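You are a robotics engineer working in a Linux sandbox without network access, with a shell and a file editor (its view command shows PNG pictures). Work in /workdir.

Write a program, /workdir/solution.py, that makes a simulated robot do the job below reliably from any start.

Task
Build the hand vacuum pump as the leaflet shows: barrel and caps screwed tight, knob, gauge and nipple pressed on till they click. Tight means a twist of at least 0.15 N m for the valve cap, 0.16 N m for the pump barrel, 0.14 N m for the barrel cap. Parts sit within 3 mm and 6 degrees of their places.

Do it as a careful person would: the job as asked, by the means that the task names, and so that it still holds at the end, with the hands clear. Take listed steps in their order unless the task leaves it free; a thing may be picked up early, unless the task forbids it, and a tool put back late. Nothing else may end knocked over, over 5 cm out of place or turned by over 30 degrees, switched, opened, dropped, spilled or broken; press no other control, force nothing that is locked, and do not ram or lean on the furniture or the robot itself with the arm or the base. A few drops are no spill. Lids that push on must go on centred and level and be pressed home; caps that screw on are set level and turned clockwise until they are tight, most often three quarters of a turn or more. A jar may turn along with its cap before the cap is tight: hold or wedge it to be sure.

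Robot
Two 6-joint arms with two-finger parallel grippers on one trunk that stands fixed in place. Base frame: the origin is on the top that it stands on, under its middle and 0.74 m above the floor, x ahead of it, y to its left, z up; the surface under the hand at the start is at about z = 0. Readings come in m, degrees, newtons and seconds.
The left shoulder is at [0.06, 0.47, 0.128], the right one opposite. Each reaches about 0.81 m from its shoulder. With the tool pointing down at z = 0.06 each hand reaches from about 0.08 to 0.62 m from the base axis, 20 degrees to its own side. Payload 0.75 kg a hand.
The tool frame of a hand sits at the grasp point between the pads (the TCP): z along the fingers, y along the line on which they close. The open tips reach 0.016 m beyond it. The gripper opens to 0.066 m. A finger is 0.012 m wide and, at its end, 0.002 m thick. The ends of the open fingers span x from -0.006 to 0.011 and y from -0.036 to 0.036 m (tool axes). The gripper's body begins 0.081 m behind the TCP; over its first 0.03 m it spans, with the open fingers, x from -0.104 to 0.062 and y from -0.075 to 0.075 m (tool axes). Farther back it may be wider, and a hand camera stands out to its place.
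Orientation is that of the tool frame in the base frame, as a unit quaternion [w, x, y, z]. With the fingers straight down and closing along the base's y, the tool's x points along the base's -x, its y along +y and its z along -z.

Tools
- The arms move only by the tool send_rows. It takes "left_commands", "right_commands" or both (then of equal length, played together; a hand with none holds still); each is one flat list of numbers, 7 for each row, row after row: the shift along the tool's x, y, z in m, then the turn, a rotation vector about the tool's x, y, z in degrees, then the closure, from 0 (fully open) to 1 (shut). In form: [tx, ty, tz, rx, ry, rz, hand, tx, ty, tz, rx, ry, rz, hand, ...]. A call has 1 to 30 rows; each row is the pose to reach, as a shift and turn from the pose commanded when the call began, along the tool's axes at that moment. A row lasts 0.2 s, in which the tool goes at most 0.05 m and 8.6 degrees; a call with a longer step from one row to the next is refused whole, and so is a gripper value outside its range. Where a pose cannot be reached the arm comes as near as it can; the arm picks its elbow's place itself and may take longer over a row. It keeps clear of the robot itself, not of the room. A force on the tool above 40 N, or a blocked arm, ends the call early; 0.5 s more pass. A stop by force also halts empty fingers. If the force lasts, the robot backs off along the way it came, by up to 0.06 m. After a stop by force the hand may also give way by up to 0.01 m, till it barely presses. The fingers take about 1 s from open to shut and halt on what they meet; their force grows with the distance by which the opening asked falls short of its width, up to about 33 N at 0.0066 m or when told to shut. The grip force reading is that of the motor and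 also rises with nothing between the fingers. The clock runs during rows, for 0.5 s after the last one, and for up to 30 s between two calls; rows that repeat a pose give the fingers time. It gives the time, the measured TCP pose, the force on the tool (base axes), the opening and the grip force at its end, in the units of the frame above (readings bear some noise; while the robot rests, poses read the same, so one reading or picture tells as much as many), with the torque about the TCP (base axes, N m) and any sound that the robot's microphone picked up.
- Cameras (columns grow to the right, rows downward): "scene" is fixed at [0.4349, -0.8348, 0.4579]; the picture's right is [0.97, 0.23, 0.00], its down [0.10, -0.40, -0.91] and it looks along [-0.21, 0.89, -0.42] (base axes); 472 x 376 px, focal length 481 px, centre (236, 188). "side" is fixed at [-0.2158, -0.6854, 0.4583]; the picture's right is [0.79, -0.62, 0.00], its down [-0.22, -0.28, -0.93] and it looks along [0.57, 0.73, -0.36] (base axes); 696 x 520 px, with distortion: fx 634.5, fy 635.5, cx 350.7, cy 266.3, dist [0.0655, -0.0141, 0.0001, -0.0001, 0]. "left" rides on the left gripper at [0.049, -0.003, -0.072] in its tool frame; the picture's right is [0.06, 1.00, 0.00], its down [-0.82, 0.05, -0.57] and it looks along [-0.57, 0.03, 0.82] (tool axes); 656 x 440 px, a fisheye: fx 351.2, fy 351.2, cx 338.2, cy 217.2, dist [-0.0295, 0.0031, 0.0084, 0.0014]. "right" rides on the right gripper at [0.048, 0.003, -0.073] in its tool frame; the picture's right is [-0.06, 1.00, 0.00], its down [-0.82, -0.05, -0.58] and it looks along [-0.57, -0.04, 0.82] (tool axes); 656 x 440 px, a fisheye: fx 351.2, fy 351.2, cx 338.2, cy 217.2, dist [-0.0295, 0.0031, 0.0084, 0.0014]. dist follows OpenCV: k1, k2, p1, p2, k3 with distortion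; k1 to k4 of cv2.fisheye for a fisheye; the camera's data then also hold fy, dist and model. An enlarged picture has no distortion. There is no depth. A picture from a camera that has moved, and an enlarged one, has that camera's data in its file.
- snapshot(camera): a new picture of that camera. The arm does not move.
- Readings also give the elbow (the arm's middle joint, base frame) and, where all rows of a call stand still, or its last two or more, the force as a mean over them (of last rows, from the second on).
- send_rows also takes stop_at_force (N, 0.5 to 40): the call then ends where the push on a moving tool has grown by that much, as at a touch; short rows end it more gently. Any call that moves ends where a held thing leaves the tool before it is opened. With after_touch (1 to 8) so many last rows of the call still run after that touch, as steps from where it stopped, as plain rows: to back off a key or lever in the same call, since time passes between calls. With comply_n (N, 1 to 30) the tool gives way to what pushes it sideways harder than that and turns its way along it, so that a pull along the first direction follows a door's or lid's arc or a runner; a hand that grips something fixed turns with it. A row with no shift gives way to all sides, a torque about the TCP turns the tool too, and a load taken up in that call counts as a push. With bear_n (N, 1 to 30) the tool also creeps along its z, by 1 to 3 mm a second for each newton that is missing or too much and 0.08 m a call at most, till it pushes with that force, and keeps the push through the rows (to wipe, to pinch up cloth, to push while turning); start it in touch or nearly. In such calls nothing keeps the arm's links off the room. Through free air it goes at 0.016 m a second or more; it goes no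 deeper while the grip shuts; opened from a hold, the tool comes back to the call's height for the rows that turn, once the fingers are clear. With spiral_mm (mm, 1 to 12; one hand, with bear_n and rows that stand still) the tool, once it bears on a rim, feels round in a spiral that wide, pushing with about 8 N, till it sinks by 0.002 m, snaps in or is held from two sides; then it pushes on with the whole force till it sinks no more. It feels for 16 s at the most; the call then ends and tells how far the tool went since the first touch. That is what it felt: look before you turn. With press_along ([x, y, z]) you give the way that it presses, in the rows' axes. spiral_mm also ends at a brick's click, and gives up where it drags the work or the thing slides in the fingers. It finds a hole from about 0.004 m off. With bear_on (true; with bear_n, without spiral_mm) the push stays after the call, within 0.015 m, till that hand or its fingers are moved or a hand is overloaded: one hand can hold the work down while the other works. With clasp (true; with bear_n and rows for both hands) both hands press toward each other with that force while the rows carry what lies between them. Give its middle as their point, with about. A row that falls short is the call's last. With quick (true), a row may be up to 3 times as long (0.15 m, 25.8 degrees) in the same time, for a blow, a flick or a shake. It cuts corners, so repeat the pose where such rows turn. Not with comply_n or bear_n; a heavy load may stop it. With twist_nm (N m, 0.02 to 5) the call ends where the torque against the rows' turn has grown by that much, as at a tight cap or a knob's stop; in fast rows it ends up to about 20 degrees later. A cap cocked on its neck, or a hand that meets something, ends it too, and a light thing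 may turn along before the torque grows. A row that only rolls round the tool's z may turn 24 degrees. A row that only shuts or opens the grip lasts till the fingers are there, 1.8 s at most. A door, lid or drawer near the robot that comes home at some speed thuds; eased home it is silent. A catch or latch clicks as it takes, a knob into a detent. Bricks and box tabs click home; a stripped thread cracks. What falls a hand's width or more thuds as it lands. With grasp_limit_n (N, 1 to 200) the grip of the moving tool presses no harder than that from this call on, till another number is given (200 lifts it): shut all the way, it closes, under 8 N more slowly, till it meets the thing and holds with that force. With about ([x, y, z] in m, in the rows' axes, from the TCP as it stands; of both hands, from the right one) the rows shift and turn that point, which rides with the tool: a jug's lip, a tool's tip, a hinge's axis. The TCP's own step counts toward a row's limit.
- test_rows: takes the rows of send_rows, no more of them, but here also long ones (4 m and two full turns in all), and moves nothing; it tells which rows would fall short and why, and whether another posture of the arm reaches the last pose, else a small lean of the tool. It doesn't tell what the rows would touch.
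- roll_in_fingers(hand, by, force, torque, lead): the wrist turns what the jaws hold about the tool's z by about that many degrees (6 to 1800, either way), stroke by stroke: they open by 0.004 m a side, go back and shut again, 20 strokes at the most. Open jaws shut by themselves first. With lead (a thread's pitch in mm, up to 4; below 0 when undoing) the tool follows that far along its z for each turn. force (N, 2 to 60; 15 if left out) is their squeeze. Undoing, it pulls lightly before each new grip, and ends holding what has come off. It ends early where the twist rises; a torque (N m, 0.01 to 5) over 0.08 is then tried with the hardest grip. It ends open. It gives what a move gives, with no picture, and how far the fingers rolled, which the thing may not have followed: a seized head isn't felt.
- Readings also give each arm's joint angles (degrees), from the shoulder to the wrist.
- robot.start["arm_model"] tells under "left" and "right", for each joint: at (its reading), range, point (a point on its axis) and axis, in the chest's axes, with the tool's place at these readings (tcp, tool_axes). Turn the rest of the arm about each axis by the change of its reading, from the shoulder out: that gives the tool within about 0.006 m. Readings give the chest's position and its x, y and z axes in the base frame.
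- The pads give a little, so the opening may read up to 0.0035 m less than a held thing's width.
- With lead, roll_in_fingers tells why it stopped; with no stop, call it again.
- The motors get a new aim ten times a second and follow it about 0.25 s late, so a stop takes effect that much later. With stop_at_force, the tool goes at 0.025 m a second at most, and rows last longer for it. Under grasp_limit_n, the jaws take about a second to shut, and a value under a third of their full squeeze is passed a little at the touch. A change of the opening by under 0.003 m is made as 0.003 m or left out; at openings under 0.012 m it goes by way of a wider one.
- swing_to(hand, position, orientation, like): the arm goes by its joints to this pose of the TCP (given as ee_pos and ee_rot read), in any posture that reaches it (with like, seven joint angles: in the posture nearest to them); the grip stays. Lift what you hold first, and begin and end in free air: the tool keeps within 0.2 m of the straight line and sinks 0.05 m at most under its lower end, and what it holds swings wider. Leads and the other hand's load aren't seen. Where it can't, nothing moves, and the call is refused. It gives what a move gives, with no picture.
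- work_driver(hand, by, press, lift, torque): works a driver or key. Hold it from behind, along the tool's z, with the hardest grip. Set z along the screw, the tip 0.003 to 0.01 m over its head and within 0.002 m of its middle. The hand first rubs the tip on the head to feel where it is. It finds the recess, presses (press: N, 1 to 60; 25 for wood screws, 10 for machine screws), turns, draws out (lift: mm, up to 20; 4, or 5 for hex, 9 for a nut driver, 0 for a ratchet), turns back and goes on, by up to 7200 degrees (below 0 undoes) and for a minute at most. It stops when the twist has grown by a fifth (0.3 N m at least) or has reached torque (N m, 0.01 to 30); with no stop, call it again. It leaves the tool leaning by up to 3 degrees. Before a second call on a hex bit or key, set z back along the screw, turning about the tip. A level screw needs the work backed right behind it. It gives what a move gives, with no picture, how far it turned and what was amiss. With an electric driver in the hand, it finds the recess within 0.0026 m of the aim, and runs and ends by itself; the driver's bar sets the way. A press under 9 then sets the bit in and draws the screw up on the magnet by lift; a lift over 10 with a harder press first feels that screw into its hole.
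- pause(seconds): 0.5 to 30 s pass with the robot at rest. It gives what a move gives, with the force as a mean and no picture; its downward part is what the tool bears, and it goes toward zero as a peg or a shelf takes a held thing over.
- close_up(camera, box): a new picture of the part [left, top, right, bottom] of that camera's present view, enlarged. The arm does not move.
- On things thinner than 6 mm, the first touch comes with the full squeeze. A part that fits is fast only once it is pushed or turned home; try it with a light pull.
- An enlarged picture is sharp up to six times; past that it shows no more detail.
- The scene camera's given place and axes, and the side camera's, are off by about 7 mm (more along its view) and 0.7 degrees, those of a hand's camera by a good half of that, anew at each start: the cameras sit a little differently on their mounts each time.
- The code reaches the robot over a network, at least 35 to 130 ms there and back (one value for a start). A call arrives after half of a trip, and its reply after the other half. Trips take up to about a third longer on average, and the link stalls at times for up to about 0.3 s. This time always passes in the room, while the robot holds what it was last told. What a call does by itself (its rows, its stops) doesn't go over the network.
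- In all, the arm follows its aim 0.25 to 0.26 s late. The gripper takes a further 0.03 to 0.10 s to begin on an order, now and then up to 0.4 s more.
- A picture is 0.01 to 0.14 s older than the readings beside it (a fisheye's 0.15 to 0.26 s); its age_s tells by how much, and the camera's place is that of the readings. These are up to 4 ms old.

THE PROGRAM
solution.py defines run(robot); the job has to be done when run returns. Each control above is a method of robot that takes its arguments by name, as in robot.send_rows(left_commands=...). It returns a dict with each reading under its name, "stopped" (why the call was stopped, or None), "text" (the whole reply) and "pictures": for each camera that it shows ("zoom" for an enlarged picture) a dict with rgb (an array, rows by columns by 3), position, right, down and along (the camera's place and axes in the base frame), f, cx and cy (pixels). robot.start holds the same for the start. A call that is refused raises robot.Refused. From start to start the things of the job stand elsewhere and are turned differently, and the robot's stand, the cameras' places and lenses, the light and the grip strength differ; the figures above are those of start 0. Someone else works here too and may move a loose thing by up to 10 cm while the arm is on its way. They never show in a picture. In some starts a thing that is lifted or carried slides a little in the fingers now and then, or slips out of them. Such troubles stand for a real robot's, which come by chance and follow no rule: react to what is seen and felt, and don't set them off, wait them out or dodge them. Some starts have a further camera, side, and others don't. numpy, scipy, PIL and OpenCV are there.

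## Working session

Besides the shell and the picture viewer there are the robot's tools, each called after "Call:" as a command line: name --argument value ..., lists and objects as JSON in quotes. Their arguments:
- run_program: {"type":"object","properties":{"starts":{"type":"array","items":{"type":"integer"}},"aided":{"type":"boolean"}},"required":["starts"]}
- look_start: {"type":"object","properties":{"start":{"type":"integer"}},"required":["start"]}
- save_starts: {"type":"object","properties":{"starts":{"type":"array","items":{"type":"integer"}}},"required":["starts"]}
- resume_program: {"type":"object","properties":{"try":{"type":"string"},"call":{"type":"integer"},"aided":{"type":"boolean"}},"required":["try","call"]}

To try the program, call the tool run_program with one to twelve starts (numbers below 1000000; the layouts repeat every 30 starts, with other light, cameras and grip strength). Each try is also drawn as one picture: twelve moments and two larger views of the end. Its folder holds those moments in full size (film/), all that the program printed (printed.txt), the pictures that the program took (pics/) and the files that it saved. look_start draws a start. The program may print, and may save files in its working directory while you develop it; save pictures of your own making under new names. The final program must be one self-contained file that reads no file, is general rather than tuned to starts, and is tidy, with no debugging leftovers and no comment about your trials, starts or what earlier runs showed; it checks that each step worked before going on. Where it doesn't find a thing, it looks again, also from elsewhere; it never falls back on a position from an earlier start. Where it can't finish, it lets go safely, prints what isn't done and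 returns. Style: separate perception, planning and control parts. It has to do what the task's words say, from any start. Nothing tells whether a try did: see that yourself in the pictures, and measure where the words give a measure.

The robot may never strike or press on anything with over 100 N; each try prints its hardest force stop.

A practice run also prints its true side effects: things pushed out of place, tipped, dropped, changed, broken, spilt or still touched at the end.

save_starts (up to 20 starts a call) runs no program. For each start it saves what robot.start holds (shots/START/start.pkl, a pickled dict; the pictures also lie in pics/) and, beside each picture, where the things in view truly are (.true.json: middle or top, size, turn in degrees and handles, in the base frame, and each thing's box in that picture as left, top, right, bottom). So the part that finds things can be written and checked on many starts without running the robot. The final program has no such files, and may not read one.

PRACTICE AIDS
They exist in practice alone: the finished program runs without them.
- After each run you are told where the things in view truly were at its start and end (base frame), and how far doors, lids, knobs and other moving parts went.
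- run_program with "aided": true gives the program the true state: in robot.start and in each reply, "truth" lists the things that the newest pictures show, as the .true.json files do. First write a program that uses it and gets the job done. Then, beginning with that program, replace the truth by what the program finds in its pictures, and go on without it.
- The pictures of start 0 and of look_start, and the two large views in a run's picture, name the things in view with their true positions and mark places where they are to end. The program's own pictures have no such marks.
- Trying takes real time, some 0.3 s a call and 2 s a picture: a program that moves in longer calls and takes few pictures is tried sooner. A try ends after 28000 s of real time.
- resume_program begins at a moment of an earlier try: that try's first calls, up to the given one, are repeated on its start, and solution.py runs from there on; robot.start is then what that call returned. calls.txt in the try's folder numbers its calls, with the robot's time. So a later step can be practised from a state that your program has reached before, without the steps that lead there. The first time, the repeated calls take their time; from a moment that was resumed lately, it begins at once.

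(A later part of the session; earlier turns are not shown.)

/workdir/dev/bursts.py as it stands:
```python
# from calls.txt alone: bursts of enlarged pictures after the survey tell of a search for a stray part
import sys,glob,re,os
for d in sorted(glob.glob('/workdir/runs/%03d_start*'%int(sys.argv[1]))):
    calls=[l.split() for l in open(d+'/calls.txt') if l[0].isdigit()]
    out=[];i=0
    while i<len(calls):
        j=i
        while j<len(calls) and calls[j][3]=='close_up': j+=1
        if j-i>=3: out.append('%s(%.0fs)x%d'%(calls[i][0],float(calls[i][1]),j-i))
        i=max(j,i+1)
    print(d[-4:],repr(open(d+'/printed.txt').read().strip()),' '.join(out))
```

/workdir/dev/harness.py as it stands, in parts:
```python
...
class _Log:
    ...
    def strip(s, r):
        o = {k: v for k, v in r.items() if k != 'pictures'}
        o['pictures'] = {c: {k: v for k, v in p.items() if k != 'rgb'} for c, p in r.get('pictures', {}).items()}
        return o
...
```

View /workdir/runs/043_start1017/film.png

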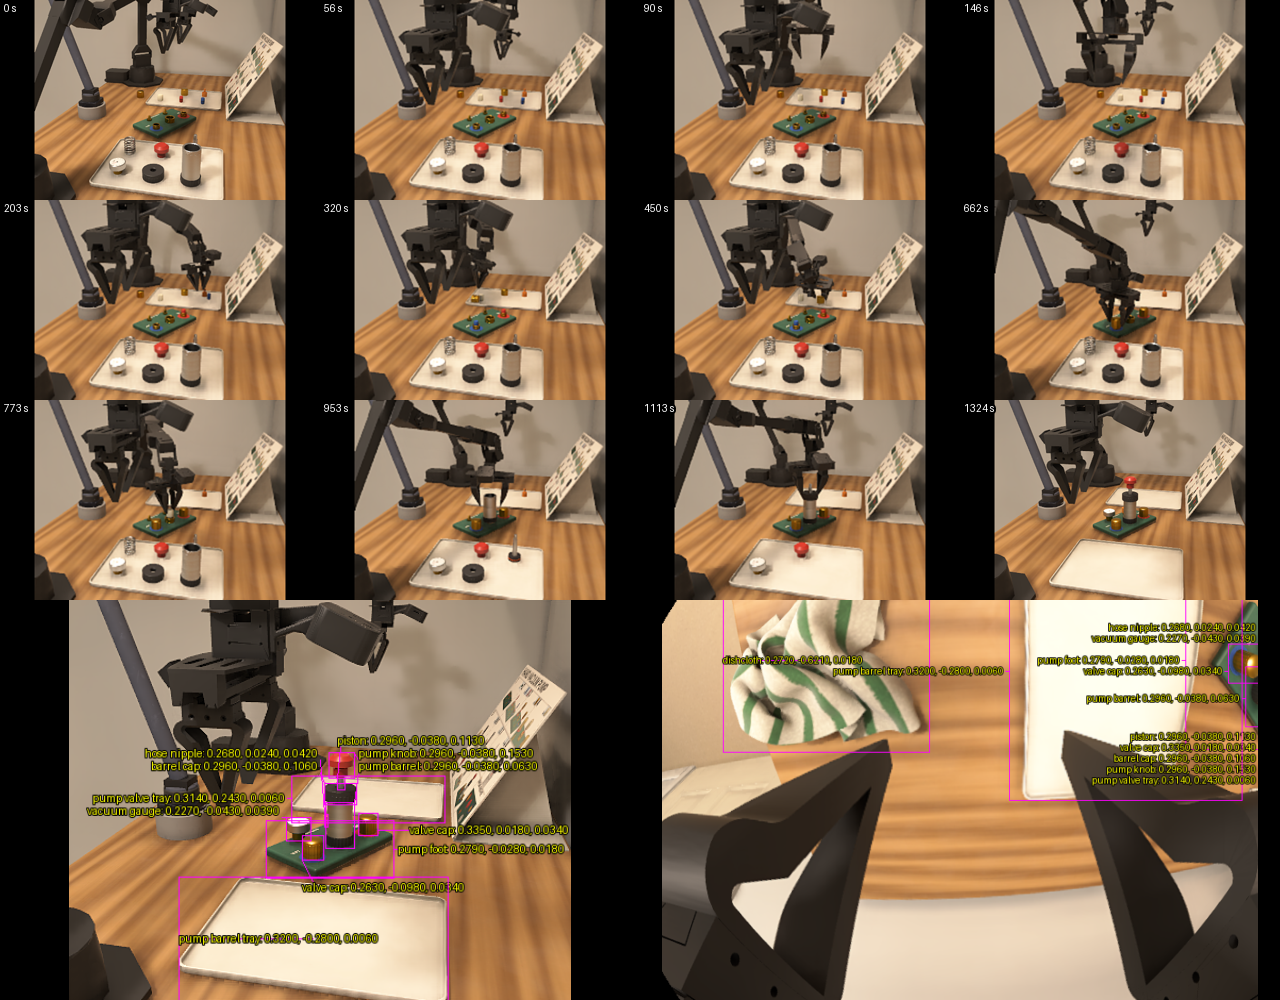

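```bash
cd /workdir; cat > dev/strip.py <<'EOF'
# usage: strip.py RUN:START:from:to ... ; one row of plain hand pictures for each
import sys,glob,cv2,numpy as np,os
rows=[]
for a in sys.argv[1:]:
    run,start,lo,hi=map(int,a.split(':'))
    fs=[f for f in sorted(glob.glob('/workdir/runs/%03d_start%d/pics/*.png'%(run,start))) if 'zoom' not in f and lo<=int(os.path.basename(f).split('_')[0])<=hi][:5]
    ims=[]
    for f in fs:
        im=cv2.resize(cv2.imread(f),(380,255),interpolation=cv2.INTER_AREA); cv2.putText(im,'%d %s'%(start,os.path.basename(f)[:-4]),(5,18),0,0.55,(0,255,255),2); ims.append(im)
    rows.append(np.hstack(ims+[ims[0]*0]*(5-len(ims))))
cv2.imwrite('/workdir/dev/img/a.png',np.vstack(rows))
EOF
for s in 1015 1023 1017; do echo $s; ls runs/043_start$s/pics | grep png | sed 's/.png//' | tr '\n' ' ' | sed 's/[0-9]*_zoom /z/g' | fold -w 4000; echo; done
```

```text
1015
000_left 000_right 000_scene 000_side 005_right 009_right 013_right 017_right 020_right 024_right 028_right 036_left 040_left 044_left 047_left 051_left 055_left 059_left zzzzzzzz072_left zzz079_left zzz086_left z091_left zz098_right 102_right z106_right zzz116_left z120_left z131_left z135_left z148_left z154_left z158_left z168_left z172_left z185_left z191_left z195_left z205_left z209_left z222_left z228_left 261_left z266_left z270_left z280_left z284_left z297_left z302_left 333_left z338_left z343_left z352_left z356_left z366_left z372_left 389_left z396_right z400_right z410_right z414_right z425_right z430_right z434_right z446_right z450_right z466_right z473_left 504_left z510_right z514_right z525_right z530_right z551_right z556_right z560_right z570_right z574_right z589_right z595_left 629_left z635_right z639_right z650_right z654_right z672_left z676_left z687_left z691_left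 z708_right z713_right zzzzzzzzzz728_right z732_right z742_right z746_right z
1023
000_left 000_right 000_scene 000_side 005_right 009_right 013_right 016_right 020_right 024_right 028_right 036_left 040_left 044_left 047_left 051_left 055_left 059_left zzzzzz069_left zzzzzzzzzzzz086_left zzzzzz096_left zzzzz105_left z111_right z116_right 120_right zzz129_left z133_left z143_left z148_left z161_left z167_left z171_left z181_left z185_left z198_left z204_left z208_left z218_left z222_left z236_left z241_left 274_left z279_left z283_left z293_left z297_left z310_left z315_left 361_left z366_left z370_left z380_left z384_left z397_left z403_left 421_left z428_right z432_right z442_right z446_right z456_right z461_right z464_right 469_left z476_right zzzzzzz487_right z491_right z503_right z507_right z523_right z529_left 561_left z567_right z571_right z582_right z586_right z605_right z610_right z614_right z623_right z627_right z643_right z649_left 679_left z685_right z689_right z699_right z703_right z722_left z726_left z736_left z740_left z759_right z763_right z773_right z777_right z
1017
000_left 000_right 000_scene 000_side 005_right 009_right 013_right 017_right 020_right 024_right 028_right 035_left 039_left 043_left 047_left 051_left 054_left 059_left zzzzzzz071_left zzzzzzzzz084_left zzzz092_left z097_left z103_right 107_right 110_right zz116_right zzz123_right z130_left z134_left z145_left z149_left z162_left z168_left z173_left zzz182_left z187_left zzz195_left z200_left z211_left z215_left z227_left z234_left z238_left z252_left zzzzzzzzzzz268_left z273_left z285_left z298_left zzzzzzzz311_left z316_left z326_left z340_left zzzzzzzzzz355_left z359_left z368_left z372_left z386_left z391_left 425_left z430_left z434_left z445_left z449_left z460_left z466_right 498_right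 z504_left z508_left z517_left z522_left z531_left z537_right 555_right z560_right z564_right z574_right z578_right z588_right z594_right z598_right z609_right z613_right z628_right z634_right 664_right z670_right z674_right z685_right z689_right z707_right z712_right z717_right z726_right z730_right z745_right z750_right 781_right z786_right z790_right z800_right z804_right z821_left z825_left z836_left z840_left z862_right z866_right z876_right z881_right z
```

```bash
cd /workdir; python3 dev/strip.py 43:1015:691:742 43:1023:456:491 43:1017:234:285 41:1011:440:475
```

```text
(no output)
```

View /workdir/dev/img/a.png

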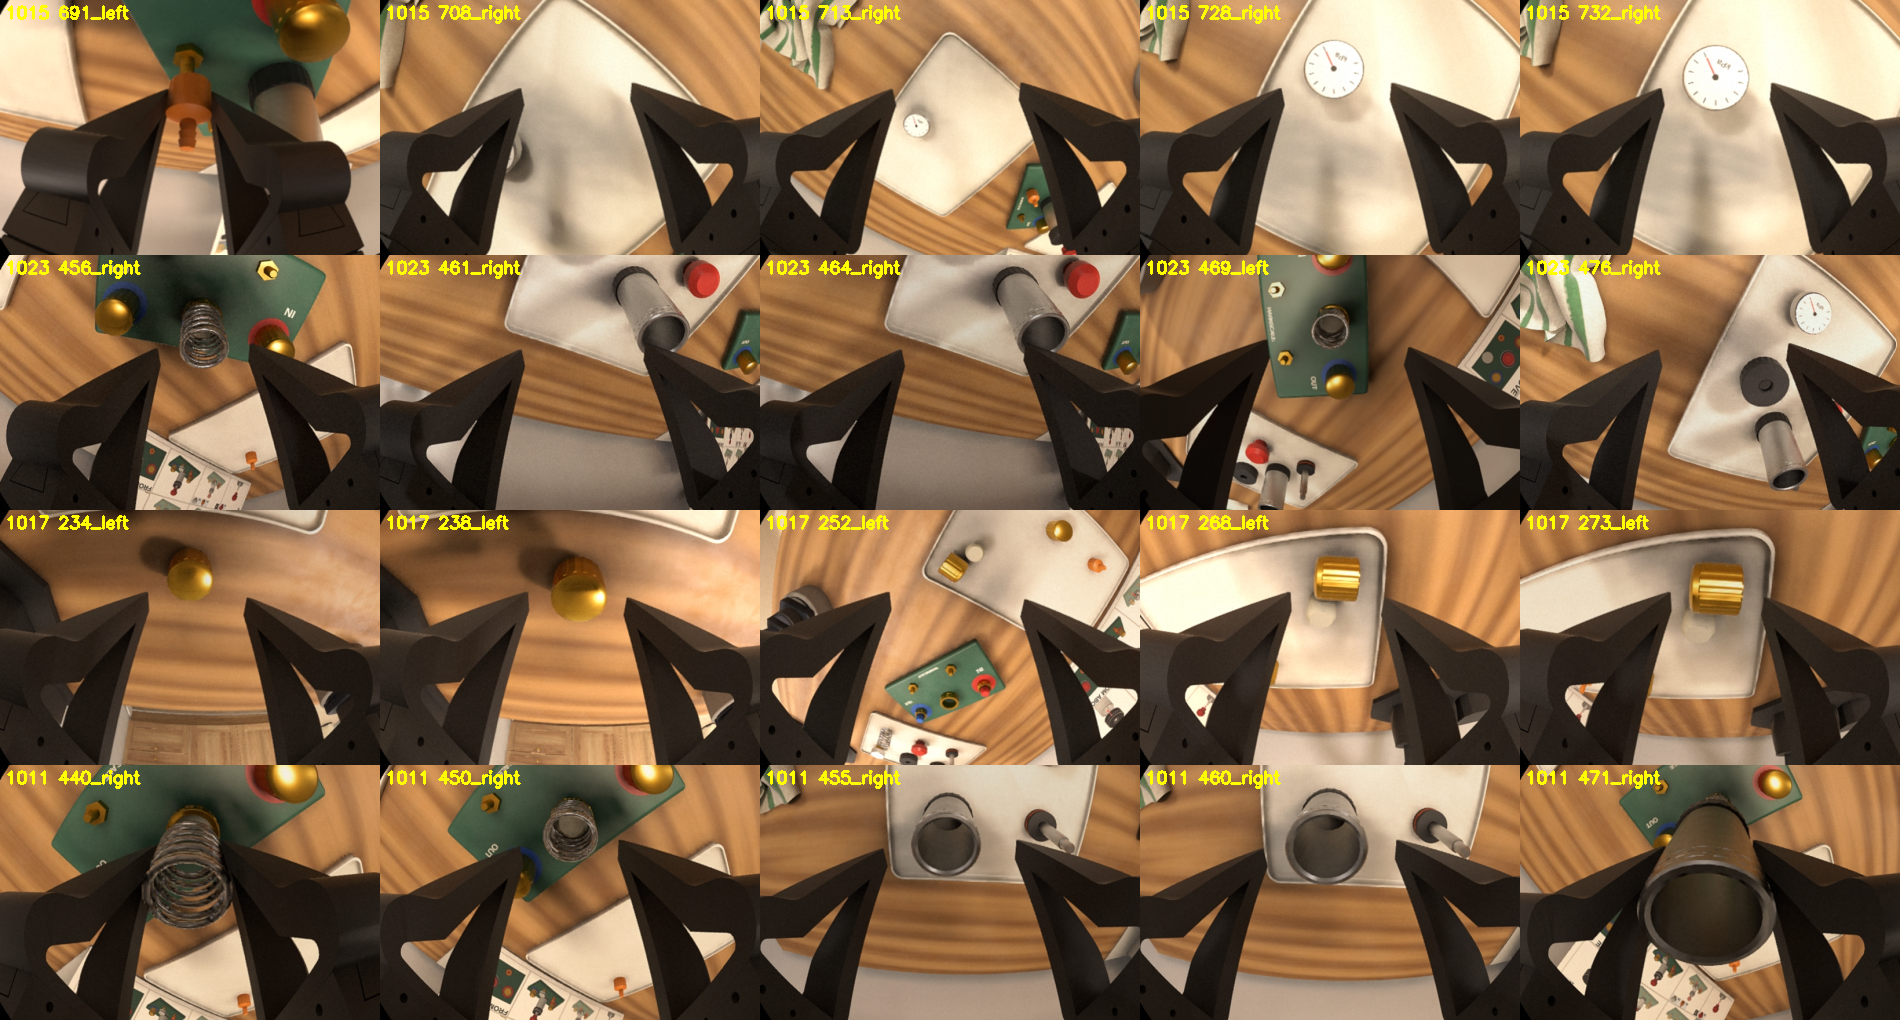

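```bash
cd /workdir; md5sum solution.py runs/043_start1023/solution.py; cp solution.py dev/final_043.py; mkdir -p dev/v043; cp src/*.py dev/v043/; ls runs | tail -3
```

```text
9ab93c21e64babadab2e05c0df99945b  solution.py
9ab93c21e64babadab2e05c0df99945b  runs/043_start1023/solution.py
043_start1021
043_start1022
043_start1023
```

Call:
run_program --starts '[1024,1025,1026,1027,1028,1029,1030,1031,1032]' --aided false

```text
start 1024: the program ran to its end; ended at 1084 s after 695 calls; force stops 0; side effects: none; picture: runs/044_start1024/film.png
truly, at the start (base frame, m): pump foot middle [0.346, -0.075, 0.018], turned 177.0 degrees; air filter middle [0.22, 0.192, 0.017], turned -90.0 degrees; inlet valve middle [0.308, 0.192, 0.017], turned -90.0 degrees; outlet valve middle [0.396, 0.192, 0.017], turned -90.0 degrees; piston spring middle [0.22, -0.232, 0.025], turned -90.0 degrees; piston middle [0.396, -0.232, 0.041], turned -90.0 degrees; valve cap middle [0.127, 0.239, 0.015], turned 29.0 degrees; valve cap middle [0.308, 0.288, 0.019], turned -90.0 degrees; pump barrel middle [0.396, -0.328, 0.049], turned -90.0 degrees; barrel cap middle [0.308, -0.328, 0.014], turned -90.0 degrees; pump knob middle [0.308, -0.232, 0.021], turned -90.0 degrees; vacuum gauge middle [0.22, -0.328, 0.019], turned -90.0 degrees; hose nipple middle [0.396, 0.288, 0.021], turned -90.0 degrees; pump valve tray middle [0.32, 0.24, 0.006], turned -90.0 degrees; pump barrel tray middle [0.32, -0.28, 0.006], turned -90.0 degrees; hand pump leaflet middle [0.577, 0.26, 0.133], turned -90.0 degrees
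truly, at the end (base frame, m): pump foot middle [0.346, -0.075, 0.018], turned 177.0 degrees; air filter middle [0.345, -0.094, 0.031], turned -72.0 degrees; inlet valve middle [0.413, -0.102, 0.031], turned -61.0 degrees; outlet valve middle [0.277, -0.093, 0.031], turned -80.0 degrees; piston spring middle [0.345, -0.095, 0.055], turned -54.0 degrees; piston middle [0.345, -0.094, 0.113], turned -73.0 degrees; valve cap middle [0.277, -0.094, 0.034], turned 117.0 degrees; valve cap middle [0.413, -0.102, 0.034], turned -86.0 degrees; pump barrel middle [0.345, -0.094, 0.063], turned -39.0 degrees; barrel cap middle [0.345, -0.094, 0.106], turned -80.0 degrees; pump knob middle [0.345, -0.094, 0.153], turned -82.0 degrees; vacuum gauge middle [0.308, -0.036, 0.039], turned -13.0 degrees; hose nipple middle [0.386, -0.04, 0.042], turned 51.0 degrees; dishcloth middle [0.273, -0.62, 0.018], its own corners [[0.263, -0.533, 0.003], [0.205, -0.656, 0.001], [0.315, -0.716, 0.001], [0.358, -0.506, 0.001]], 29% lying open; pump barrel tray middle [0.32, -0.28, 0.006], turned -90.0 degrees; pump valve tray middle [0.32, 0.24, 0.006], turned -90.0 degrees

start 1025: the program ran to its end; ended at 1088 s after 703 calls; force stops 0; side effects: none; picture: runs/044_start1025/film.png
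truly, at the start (base frame, m): pump foot middle [0.329, 0.06, 0.018], turned 146.0 degrees; air filter middle [0.27, 0.292, 0.017], turned -90.0 degrees; inlet valve middle [0.358, 0.292, 0.017], turned -90.0 degrees; outlet valve middle [0.446, 0.292, 0.017], turned -90.0 degrees; piston spring middle [0.27, -0.132, 0.025], turned -90.0 degrees; piston middle [0.446, -0.132, 0.041], turned -90.0 degrees; valve cap middle [0.309, 0.387, 0.019], turned 168.0 degrees; valve cap middle [0.358, 0.388, 0.019], turned -90.0 degrees; pump barrel middle [0.446, -0.228, 0.049], turned -90.0 degrees; barrel cap middle [0.358, -0.228, 0.014], turned -90.0 degrees; pump knob middle [0.358, -0.132, 0.021], turned -90.0 degrees; vacuum gauge middle [0.27, -0.228, 0.019], turned -90.0 degrees; hose nipple middle [0.446, 0.388, 0.021], turned -90.0 degrees; pump barrel tray middle [0.37, -0.18, 0.006], turned -90.0 degrees; pump valve tray middle [0.37, 0.34, 0.006], turned -90.0 degrees; hand pump leaflet middle [0.627, 0.36, 0.133], turned -90.0 degrees
truly, at the end (base frame, m): pump foot middle [0.328, 0.06, 0.018], turned 146.0 degrees; air filter middle [0.318, 0.045, 0.031], turned -78.0 degrees; inlet valve middle [0.371, 0.002, 0.031], turned -45.0 degrees; outlet valve middle [0.259, 0.079, 0.031], turned -88.0 degrees; piston spring middle [0.317, 0.044, 0.055], turned -85.0 degrees; piston middle [0.318, 0.044, 0.113], turned -56.0 degrees; valve cap middle [0.371, 0.003, 0.034], turned 53.0 degrees; valve cap middle [0.259, 0.08, 0.034], turned -126.0 degrees; pump barrel middle [0.318, 0.044, 0.063], turned -48.0 degrees; barrel cap middle [0.318, 0.044, 0.106], turned -54.0 degrees; pump knob middle [0.318, 0.044, 0.153], turned -72.0 degrees; vacuum gauge middle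 [0.316, 0.113, 0.039], turned -111.0 degrees; hose nipple middle [0.381, 0.069, 0.042], turned 11.0 degrees; dishcloth middle [0.323, -0.52, 0.018], its own corners [[0.313, -0.433, 0.003], [0.255, -0.556, 0.001], [0.365, -0.616, 0.001], [0.408, -0.406, 0.001]], 29% lying open; pump valve tray middle [0.37, 0.34, 0.006], turned -90.0 degrees; pump barrel tray middle [0.37, -0.18, 0.006], turned -90.0 degrees

start 1026: the program ran to its end; ended at 1022 s after 705 calls; force stops 0; side effects: none; picture: runs/044_start1026/film.png
truly, at the start (base frame, m): pump foot middle [0.268, -0.007, 0.018], turned 168.0 degrees; air filter middle [0.207, 0.172, 0.017], turned -85.0 degrees; inlet valve middle [0.295, 0.179, 0.017], turned -85.0 degrees; outlet valve middle [0.383, 0.187, 0.017], turned -85.0 degrees; piston spring middle [0.215, -0.237, 0.025], turned -89.0 degrees; piston middle [0.391, -0.235, 0.041], turned -89.0 degrees; valve cap middle [0.24, 0.388, 0.015], turned -89.0 degrees; valve cap middle [0.287, 0.275, 0.019], turned -85.0 degrees; pump barrel middle [0.392, -0.331, 0.049], turned -89.0 degrees; barrel cap middle [0.304, -0.332, 0.014], turned -89.0 degrees; pump knob middle [0.303, -0.236, 0.021], turned -89.0 degrees; vacuum gauge middle [0.216, -0.333, 0.019], turned -89.0 degrees; hose nipple middle [0.375, 0.282, 0.021], turned -85.0 degrees; pump valve tray middle [0.303, 0.228, 0.006], turned -85.0 degrees; pump barrel tray middle [0.315, -0.284, 0.006], turned -89.0 degrees; hand pump leaflet middle [0.582, 0.233, 0.133], turned -91.0 degrees
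truly, at the end (base frame, m): pump foot middle [0.267, -0.007, 0.018], turned 168.0 degrees; air filter middle [0.264, -0.025, 0.031], turned -54.0 degrees; inlet valve middle [0.329, -0.043, 0.031], turned -121.0 degrees; outlet valve middle [0.197, -0.016, 0.031], turned -48.0 degrees; piston spring middle [0.264, -0.025, 0.055], turned -61.0 degrees; piston middle [0.263, -0.026, 0.113], turned -69.0 degrees; valve cap middle [0.196, -0.015, 0.034], turned -95.0 degrees; valve cap middle [0.329, -0.044, 0.034], turned -165.0 degrees; pump barrel middle [0.263, -0.026, 0.063], turned -56.0 degrees; barrel cap middle [0.263, -0.026, 0.106], turned -58.0 degrees; pump knob middle [0.263, -0.026, 0.153], turned -77.0 degrees; vacuum gauge middle [0.236, 0.037, 0.039], turned 22.0 degrees; hose nipple middle [0.312, 0.021, 0.042], turned -95.0 degrees; dishcloth middle [0.272, -0.621, 0.018], its own corners [[0.263, -0.533, 0.003], [0.205, -0.656, 0.001], [0.315, -0.716, 0.001], [0.358, -0.507, 0.001]], 29% lying open; pump barrel tray middle [0.315, -0.284, 0.006], turned -89.0 degrees; pump valve tray middle [0.303, 0.228, 0.006], turned -85.0 degrees

start 1027: the program ran to its end; ended at 1061 s after 712 calls; force stops 0; side effects: none; picture: runs/044_start1027/film.png
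truly, at the start (base frame, m): pump foot middle [0.375, -0.079, 0.018], turned -96.0 degrees; air filter middle [0.27, 0.142, 0.017], turned -90.0 degrees; inlet valve middle [0.358, 0.142, 0.017], turned -90.0 degrees; outlet valve middle [0.446, 0.142, 0.017], turned -90.0 degrees; piston spring middle [0.27, -0.282, 0.025], turned -90.0 degrees; piston middle [0.446, -0.282, 0.041], turned -90.0 degrees; valve cap middle [0.241, 0.265, 0.019], turned -83.0 degrees; valve cap middle [0.358, 0.238, 0.019], turned -90.0 degrees; pump barrel middle [0.446, -0.378, 0.049], turned -90.0 degrees; barrel cap middle [0.358, -0.378, 0.014], turned -90.0 degrees; pump knob middle [0.358, -0.282, 0.021], turned -90.0 degrees; vacuum gauge middle [0.27, -0.378, 0.019], turned -90.0 degrees; hose nipple middle [0.446, 0.238, 0.021], turned -90.0 degrees; pump valve tray middle [0.37, 0.19, 0.006], turned -90.0 degrees; pump barrel tray middle [0.37, -0.33, 0.006], turned -90.0 degrees; hand pump leaflet middle [0.627, 0.21, 0.133], turned -90.0 degrees
truly, at the end (base frame, m): pump foot middle [0.375, -0.079, 0.018], turned -96.0 degrees; inlet valve middle [0.406, -0.015, 0.031], turned -138.0 degrees; outlet valve middle [0.391, -0.149, 0.031], turned -153.0 degrees; piston spring middle [0.394, -0.081, 0.055], turned -96.0 degrees; piston middle [0.394, -0.081, 0.113], turned -68.0 degrees; valve cap middle [0.391, -0.149, 0.034], turned -64.0 degrees; valve cap middle [0.405, -0.014, 0.034], turned -173.0 degrees; pump barrel middle [0.394, -0.081, 0.063], turned 1.0 degrees; barrel cap middle [0.394, -0.081, 0.106], turned -65.0 degrees; pump knob middle [0.394, -0.081, 0.153], turned -82.0 degrees; vacuum gauge middle [0.334, -0.115, 0.039], turned 79.0 degrees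; hose nipple middle [0.343, -0.037, 0.042], turned 171.0 degrees; pump barrel tray middle [0.37, -0.33, 0.006], turned -90.0 degrees; dishcloth middle [0.323, -0.67, 0.018], its own corners [[0.313, -0.583, 0.003], [0.255, -0.706, 0.001], [0.365, -0.766, 0.001], [0.408, -0.556, 0.001]], 29% lying open; pump valve tray middle [0.37, 0.19, 0.006], turned -90.0 degrees

start 1028: the program ran to its end; ended at 1064 s after 702 calls; force stops 0; side effects: none; picture: runs/044_start1028/film.png
truly, at the start (base frame, m): pump foot middle [0.287, 0.008, 0.018], turned -159.0 degrees; air filter middle [0.22, 0.192, 0.017], turned -90.0 degrees; inlet valve middle [0.308, 0.192, 0.017], turned -90.0 degrees; outlet valve middle [0.396, 0.192, 0.017], turned -90.0 degrees; piston spring middle [0.22, -0.232, 0.025], turned -90.0 degrees; piston middle [0.396, -0.232, 0.041], turned -90.0 degrees; valve cap middle [0.212, 0.262, 0.019], turned 93.0 degrees; valve cap middle [0.308, 0.288, 0.019], turned -90.0 degrees; pump barrel middle [0.396, -0.328, 0.049], turned -90.0 degrees; barrel cap middle [0.308, -0.328, 0.014], turned -90.0 degrees; pump knob middle [0.308, -0.232, 0.021], turned -90.0 degrees; vacuum gauge middle [0.22, -0.328, 0.019], turned -90.0 degrees; hose nipple middle [0.396, 0.288, 0.021], turned -90.0 degrees; pump valve tray middle [0.32, 0.24, 0.006], turned -90.0 degrees; pump barrel tray middle [0.32, -0.28, 0.006], turned -90.0 degrees; hand pump leaflet middle [0.577, 0.26, 0.133], turned -90.0 degrees
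truly, at the end (base frame, m): pump foot middle [0.287, 0.009, 0.018], turned -160.0 degrees; air filter middle [0.293, -0.01, 0.031], turned -83.0 degrees; inlet valve middle [0.358, 0.01, 0.031], turned 172.0 degrees; outlet valve middle [0.231, -0.036, 0.031], turned -55.0 degrees; piston spring middle [0.293, -0.009, 0.055], turned -32.0 degrees; piston middle [0.293, -0.009, 0.113], turned -65.0 degrees; valve cap middle [0.358, 0.011, 0.034], turned -41.0 degrees; valve cap middle [0.231, -0.037, 0.034], turned -65.0 degrees; pump barrel middle [0.293, -0.009, 0.063], turned -47.0 degrees; barrel cap middle [0.293, -0.009, 0.106], turned -75.0 degrees; pump knob middle [0.293, -0.009, 0.153], turned -70.0 degrees; vacuum gauge middle [0.236, 0.029, 0.039], turned 19.0 degrees; hose nipple middle [0.309, 0.057, 0.042], turned 20.0 degrees; dishcloth middle [0.272, -0.621, 0.018], its own corners [[0.263, -0.533, 0.003], [0.205, -0.656, 0.001], [0.315, -0.716, 0.001], [0.358, -0.507, 0.001]], 29% lying open; pump barrel tray middle [0.32, -0.28, 0.006], turned -90.0 degrees; pump valve tray middle [0.32, 0.24, 0.006], turned -90.0 degrees

start 1029: the program ran to its end; ended at 1076 s after 727 calls; force stops 0; side effects: none; picture: runs/044_start1029/film.png
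truly, at the start (base frame, m): pump foot middle [0.326, -0.082, 0.018], turned 4.0 degrees; air filter middle [0.188, 0.199, 0.017], turned -102.0 degrees; inlet valve middle [0.274, 0.181, 0.017], turned -102.0 degrees; outlet valve middle [0.36, 0.163, 0.017], turned -102.0 degrees; piston spring middle [0.22, -0.232, 0.025], turned -90.0 degrees; piston middle [0.396, -0.232, 0.041], turned -90.0 degrees; valve cap middle [0.191, 0.246, 0.019], turned 58.0 degrees; valve cap middle [0.294, 0.275, 0.019], turned -102.0 degrees; pump barrel middle [0.396, -0.328, 0.049], turned -90.0 degrees; barrel cap middle [0.308, -0.328, 0.014], turned -90.0 degrees; pump knob middle [0.308, -0.232, 0.021], turned -90.0 degrees; vacuum gauge middle [0.22, -0.328, 0.019], turned -90.0 degrees; hose nipple middle [0.38, 0.257, 0.021], turned -102.0 degrees; pump valve tray middle [0.296, 0.225, 0.006], turned -102.0 degrees; hand pump leaflet middle [0.583, 0.271, 0.133], turned -91.0 degrees; pump barrel tray middle [0.32, -0.28, 0.006], turned -90.0 degrees
truly, at the end (base frame, m): pump foot middle [0.326, -0.082, 0.018], turned 4.0 degrees; air filter middle [0.325, -0.063, 0.031], turned -101.0 degrees; inlet valve middle [0.257, -0.064, 0.031], turned -59.0 degrees; outlet valve middle [0.392, -0.055, 0.031], turned -124.0 degrees; piston spring middle [0.325, -0.063, 0.055], turned -135.0 degrees; piston middle [0.325, -0.063, 0.113], turned -82.0 degrees; valve cap middle [0.257, -0.064, 0.034], turned 131.0 degrees; valve cap middle [0.392, -0.054, 0.034], turned -125.0 degrees; pump barrel middle [0.325, -0.063, 0.063], turned -57.0 degrees; barrel cap middle [0.325, -0.063, 0.106], turned -113.0 degrees; pump knob middle [0.325, -0.063, 0.153], turned -77.0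 degrees; vacuum gauge middle [0.369, -0.116, 0.039], turned 169.0 degrees; hose nipple middle [0.291, -0.122, 0.042], turned -73.0 degrees; dishcloth middle [0.273, -0.62, 0.018], its own corners [[0.263, -0.533, 0.003], [0.205, -0.656, 0.001], [0.315, -0.716, 0.001], [0.358, -0.506, 0.001]], 29% lying open; pump barrel tray middle [0.32, -0.28, 0.006], turned -90.0 degrees; pump valve tray middle [0.296, 0.225, 0.006], turned -102.0 degrees

start 1030: the program ran to its end; ended at 1071 s after 706 calls; force stops 0; side effects: none; picture: runs/044_start1030/film.png
truly, at the start (base frame, m): pump foot middle [0.344, -0.006, 0.018], turned -7.0 degrees; air filter middle [0.267, 0.214, 0.017], turned -90.0 degrees; inlet valve middle [0.355, 0.213, 0.017], turned -90.0 degrees; outlet valve middle [0.443, 0.213, 0.017], turned -90.0 degrees; piston spring middle [0.27, -0.182, 0.025], turned -90.0 degrees; piston middle [0.446, -0.182, 0.041], turned -90.0 degrees; valve cap middle [0.326, 0.462, 0.015], turned -173.0 degrees; valve cap middle [0.356, 0.309, 0.019], turned -90.0 degrees; pump barrel middle [0.446, -0.278, 0.049], turned -90.0 degrees; barrel cap middle [0.358, -0.278, 0.014], turned -90.0 degrees; pump knob middle [0.358, -0.182, 0.021], turned -90.0 degrees; vacuum gauge middle [0.27, -0.278, 0.019], turned -90.0 degrees; hose nipple middle [0.444, 0.309, 0.021], turned -90.0 degrees; pump barrel tray middle [0.37, -0.23, 0.006], turned -90.0 degrees; pump valve tray middle [0.368, 0.261, 0.006], turned -90.0 degrees; hand pump leaflet middle [0.627, 0.31, 0.133], turned -90.0 degrees
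truly, at the end (base frame, m): pump foot middle [0.344, -0.006, 0.018], turned -7.0 degrees; air filter middle [0.346, 0.012, 0.031], turned -96.0 degrees; inlet valve middle [0.279, 0.025, 0.031], turned -74.0 degrees; outlet valve middle [0.415, 0.008, 0.031], turned -129.0 degrees; piston spring middle [0.345, 0.012, 0.055], turned -83.0 degrees; piston middle [0.346, 0.013, 0.113], turned -68.0 degrees; valve cap middle [0.414, 0.009, 0.034], turned 105.0 degrees; valve cap middle [0.279, 0.025, 0.034], turned -117.0 degrees; pump barrel middle [0.346, 0.013, 0.063], turned -77.0 degrees; barrel cap middle [0.346, 0.013, 0.106], turned -75.0 degrees; pump knob middle [0.346, 0.012, 0.153], turned -74.0 degrees; vacuum gauge middle [0.379, -0.048, 0.039], turned 151.0 degrees; hose nipple middle [0.302, -0.038, 0.042], turned -72.0 degrees; dishcloth middle [0.323, -0.57, 0.018], its own corners [[0.313, -0.483, 0.003], [0.255, -0.606, 0.001], [0.365, -0.666, 0.001], [0.408, -0.456, 0.001]], 29% lying open; pump valve tray middle [0.368, 0.261, 0.006], turned -90.0 degrees; pump barrel tray middle [0.37, -0.23, 0.006], turned -90.0 degrees

start 1031: the program ran to its end; ended at 1016 s after 681 calls; force stops 0; side effects: none; picture: runs/044_start1031/film.png
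truly, at the start (base frame, m): pump foot middle [0.351, 0.094, 0.018], turned -60.0 degrees; air filter middle [0.27, 0.292, 0.017], turned -90.0 degrees; inlet valve middle [0.358, 0.292, 0.017], turned -90.0 degrees; outlet valve middle [0.446, 0.292, 0.017], turned -90.0 degrees; piston spring middle [0.27, -0.132, 0.025], turned -90.0 degrees; piston middle [0.446, -0.132, 0.041], turned -90.0 degrees; valve cap middle [0.294, 0.418, 0.019], turned 45.0 degrees; valve cap middle [0.358, 0.388, 0.019], turned -90.0 degrees; pump barrel middle [0.446, -0.228, 0.049], turned -90.0 degrees; barrel cap middle [0.358, -0.228, 0.014], turned -90.0 degrees; pump knob middle [0.358, -0.132, 0.021], turned -90.0 degrees; vacuum gauge middle [0.27, -0.228, 0.019], turned -90.0 degrees; hose nipple middle [0.446, 0.388, 0.021], turned -90.0 degrees; dishcloth middle [0.322, -0.521, 0.018], its own corners [[0.313, -0.433, 0.003], [0.255, -0.556, 0.001], [0.365, -0.616, 0.001], [0.408, -0.407, 0.001]], 29% lying open; pump valve tray middle [0.37, 0.34, 0.006], turned -90.0 degrees; hand pump leaflet middle [0.627, 0.36, 0.133], turned -90.0 degrees
truly, at the end (base frame, m): pump foot middle [0.351, 0.094, 0.018], turned -60.0 degrees; air filter middle [0.368, 0.103, 0.031], turned -160.0 degrees; inlet valve middle [0.338, 0.163, 0.031], turned -137.0 degrees; outlet valve middle [0.405, 0.047, 0.031], turned 144.0 degrees; piston spring middle [0.367, 0.102, 0.055], turned -130.0 degrees; piston middle [0.368, 0.103, 0.113], turned -136.0 degrees; valve cap middle [0.405, 0.046, 0.034], turned -94.0 degrees; valve cap middle [0.337, 0.164, 0.034], turned 156.0 degrees; pump barrel middle [0.368, 0.103, 0.063], turned -36.0 degrees; barrel cap middle [0.368, 0.103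, 0.106], turned 114.0 degrees; pump knob middle [0.368, 0.103, 0.153], turned -156.0 degrees; vacuum gauge middle [0.339, 0.04, 0.039], turned -38.0 degrees; hose nipple middle [0.3, 0.108, 0.042], turned -135.0 degrees; dishcloth middle [0.322, -0.521, 0.018], its own corners [[0.313, -0.433, 0.003], [0.255, -0.556, 0.001], [0.365, -0.616, 0.001], [0.408, -0.407, 0.001]], 29% lying open; pump valve tray middle [0.37, 0.34, 0.006], turned -90.0 degrees; pump barrel tray middle [0.37, -0.18, 0.006], turned -90.0 degrees

start 1032: the program ran to its end; ended at 1160 s after 739 calls; force stops 0; side effects: none; picture: runs/044_start1032/film.png
truly, at the start (base frame, m): pump foot middle [0.329, -0.02, 0.018], turned -6.0 degrees; air filter middle [0.255, 0.175, 0.017], turned -88.0 degrees; inlet valve middle [0.343, 0.178, 0.017], turned -88.0 degrees; outlet valve middle [0.431, 0.181, 0.017], turned -88.0 degrees; piston spring middle [0.27, -0.232, 0.025], turned -90.0 degrees; piston middle [0.446, -0.232, 0.041], turned -90.0 degrees; valve cap middle [0.254, 0.385, 0.015], turned -54.0 degrees; valve cap middle [0.34, 0.274, 0.019], turned -88.0 degrees; pump barrel middle [0.446, -0.328, 0.049], turned -90.0 degrees; barrel cap middle [0.358, -0.328, 0.014], turned -90.0 degrees; pump knob middle [0.358, -0.232, 0.021], turned -90.0 degrees; vacuum gauge middle [0.27, -0.328, 0.019], turned -90.0 degrees; hose nipple middle [0.428, 0.277, 0.021], turned -88.0 degrees; pump valve tray middle [0.353, 0.226, 0.006], turned -88.0 degrees; pump barrel tray middle [0.37, -0.28, 0.006], turned -90.0 degrees; hand pump leaflet middle [0.632, 0.267, 0.133], turned -91.0 degrees
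truly, at the end (base frame, m): pump foot middle [0.329, -0.02, 0.018], turned -6.0 degrees; air filter middle [0.331, -0.001, 0.031], turned -93.0 degrees; inlet valve middle [0.264, 0.009, 0.031], turned -69.0 degrees; outlet valve middle [0.4, -0.005, 0.031], turned -125.0 degrees; piston spring middle [0.331, -0.002, 0.055], turned -99.0 degrees; piston middle [0.331, -0.001, 0.113], turned -81.0 degrees; valve cap middle [0.399, -0.004, 0.034], turned -132.0 degrees; valve cap middle [0.264, 0.01, 0.034], turned -118.0 degrees; pump barrel middle [0.331, -0.001, 0.063], turned -75.0 degrees; barrel cap middle [0.331, -0.001, 0.106], turned -86.0 degrees; pump knob middle [0.331, -0.001, 0.153], turned -77.0 degrees; vacuum gauge middle [0.365, -0.061, 0.039], turned 159.0 degrees; hose nipple middle [0.288, -0.053, 0.042], turned 174.0 degrees; dishcloth middle [0.322, -0.621, 0.018], its own corners [[0.313, -0.533, 0.003], [0.255, -0.656, 0.001], [0.365, -0.716, 0.001], [0.408, -0.507, 0.001]], 29% lying open; pump barrel tray middle [0.37, -0.28, 0.006], turned -90.0 degrees; pump valve tray middle [0.353, 0.226, 0.006], turned -88.0 degrees
```

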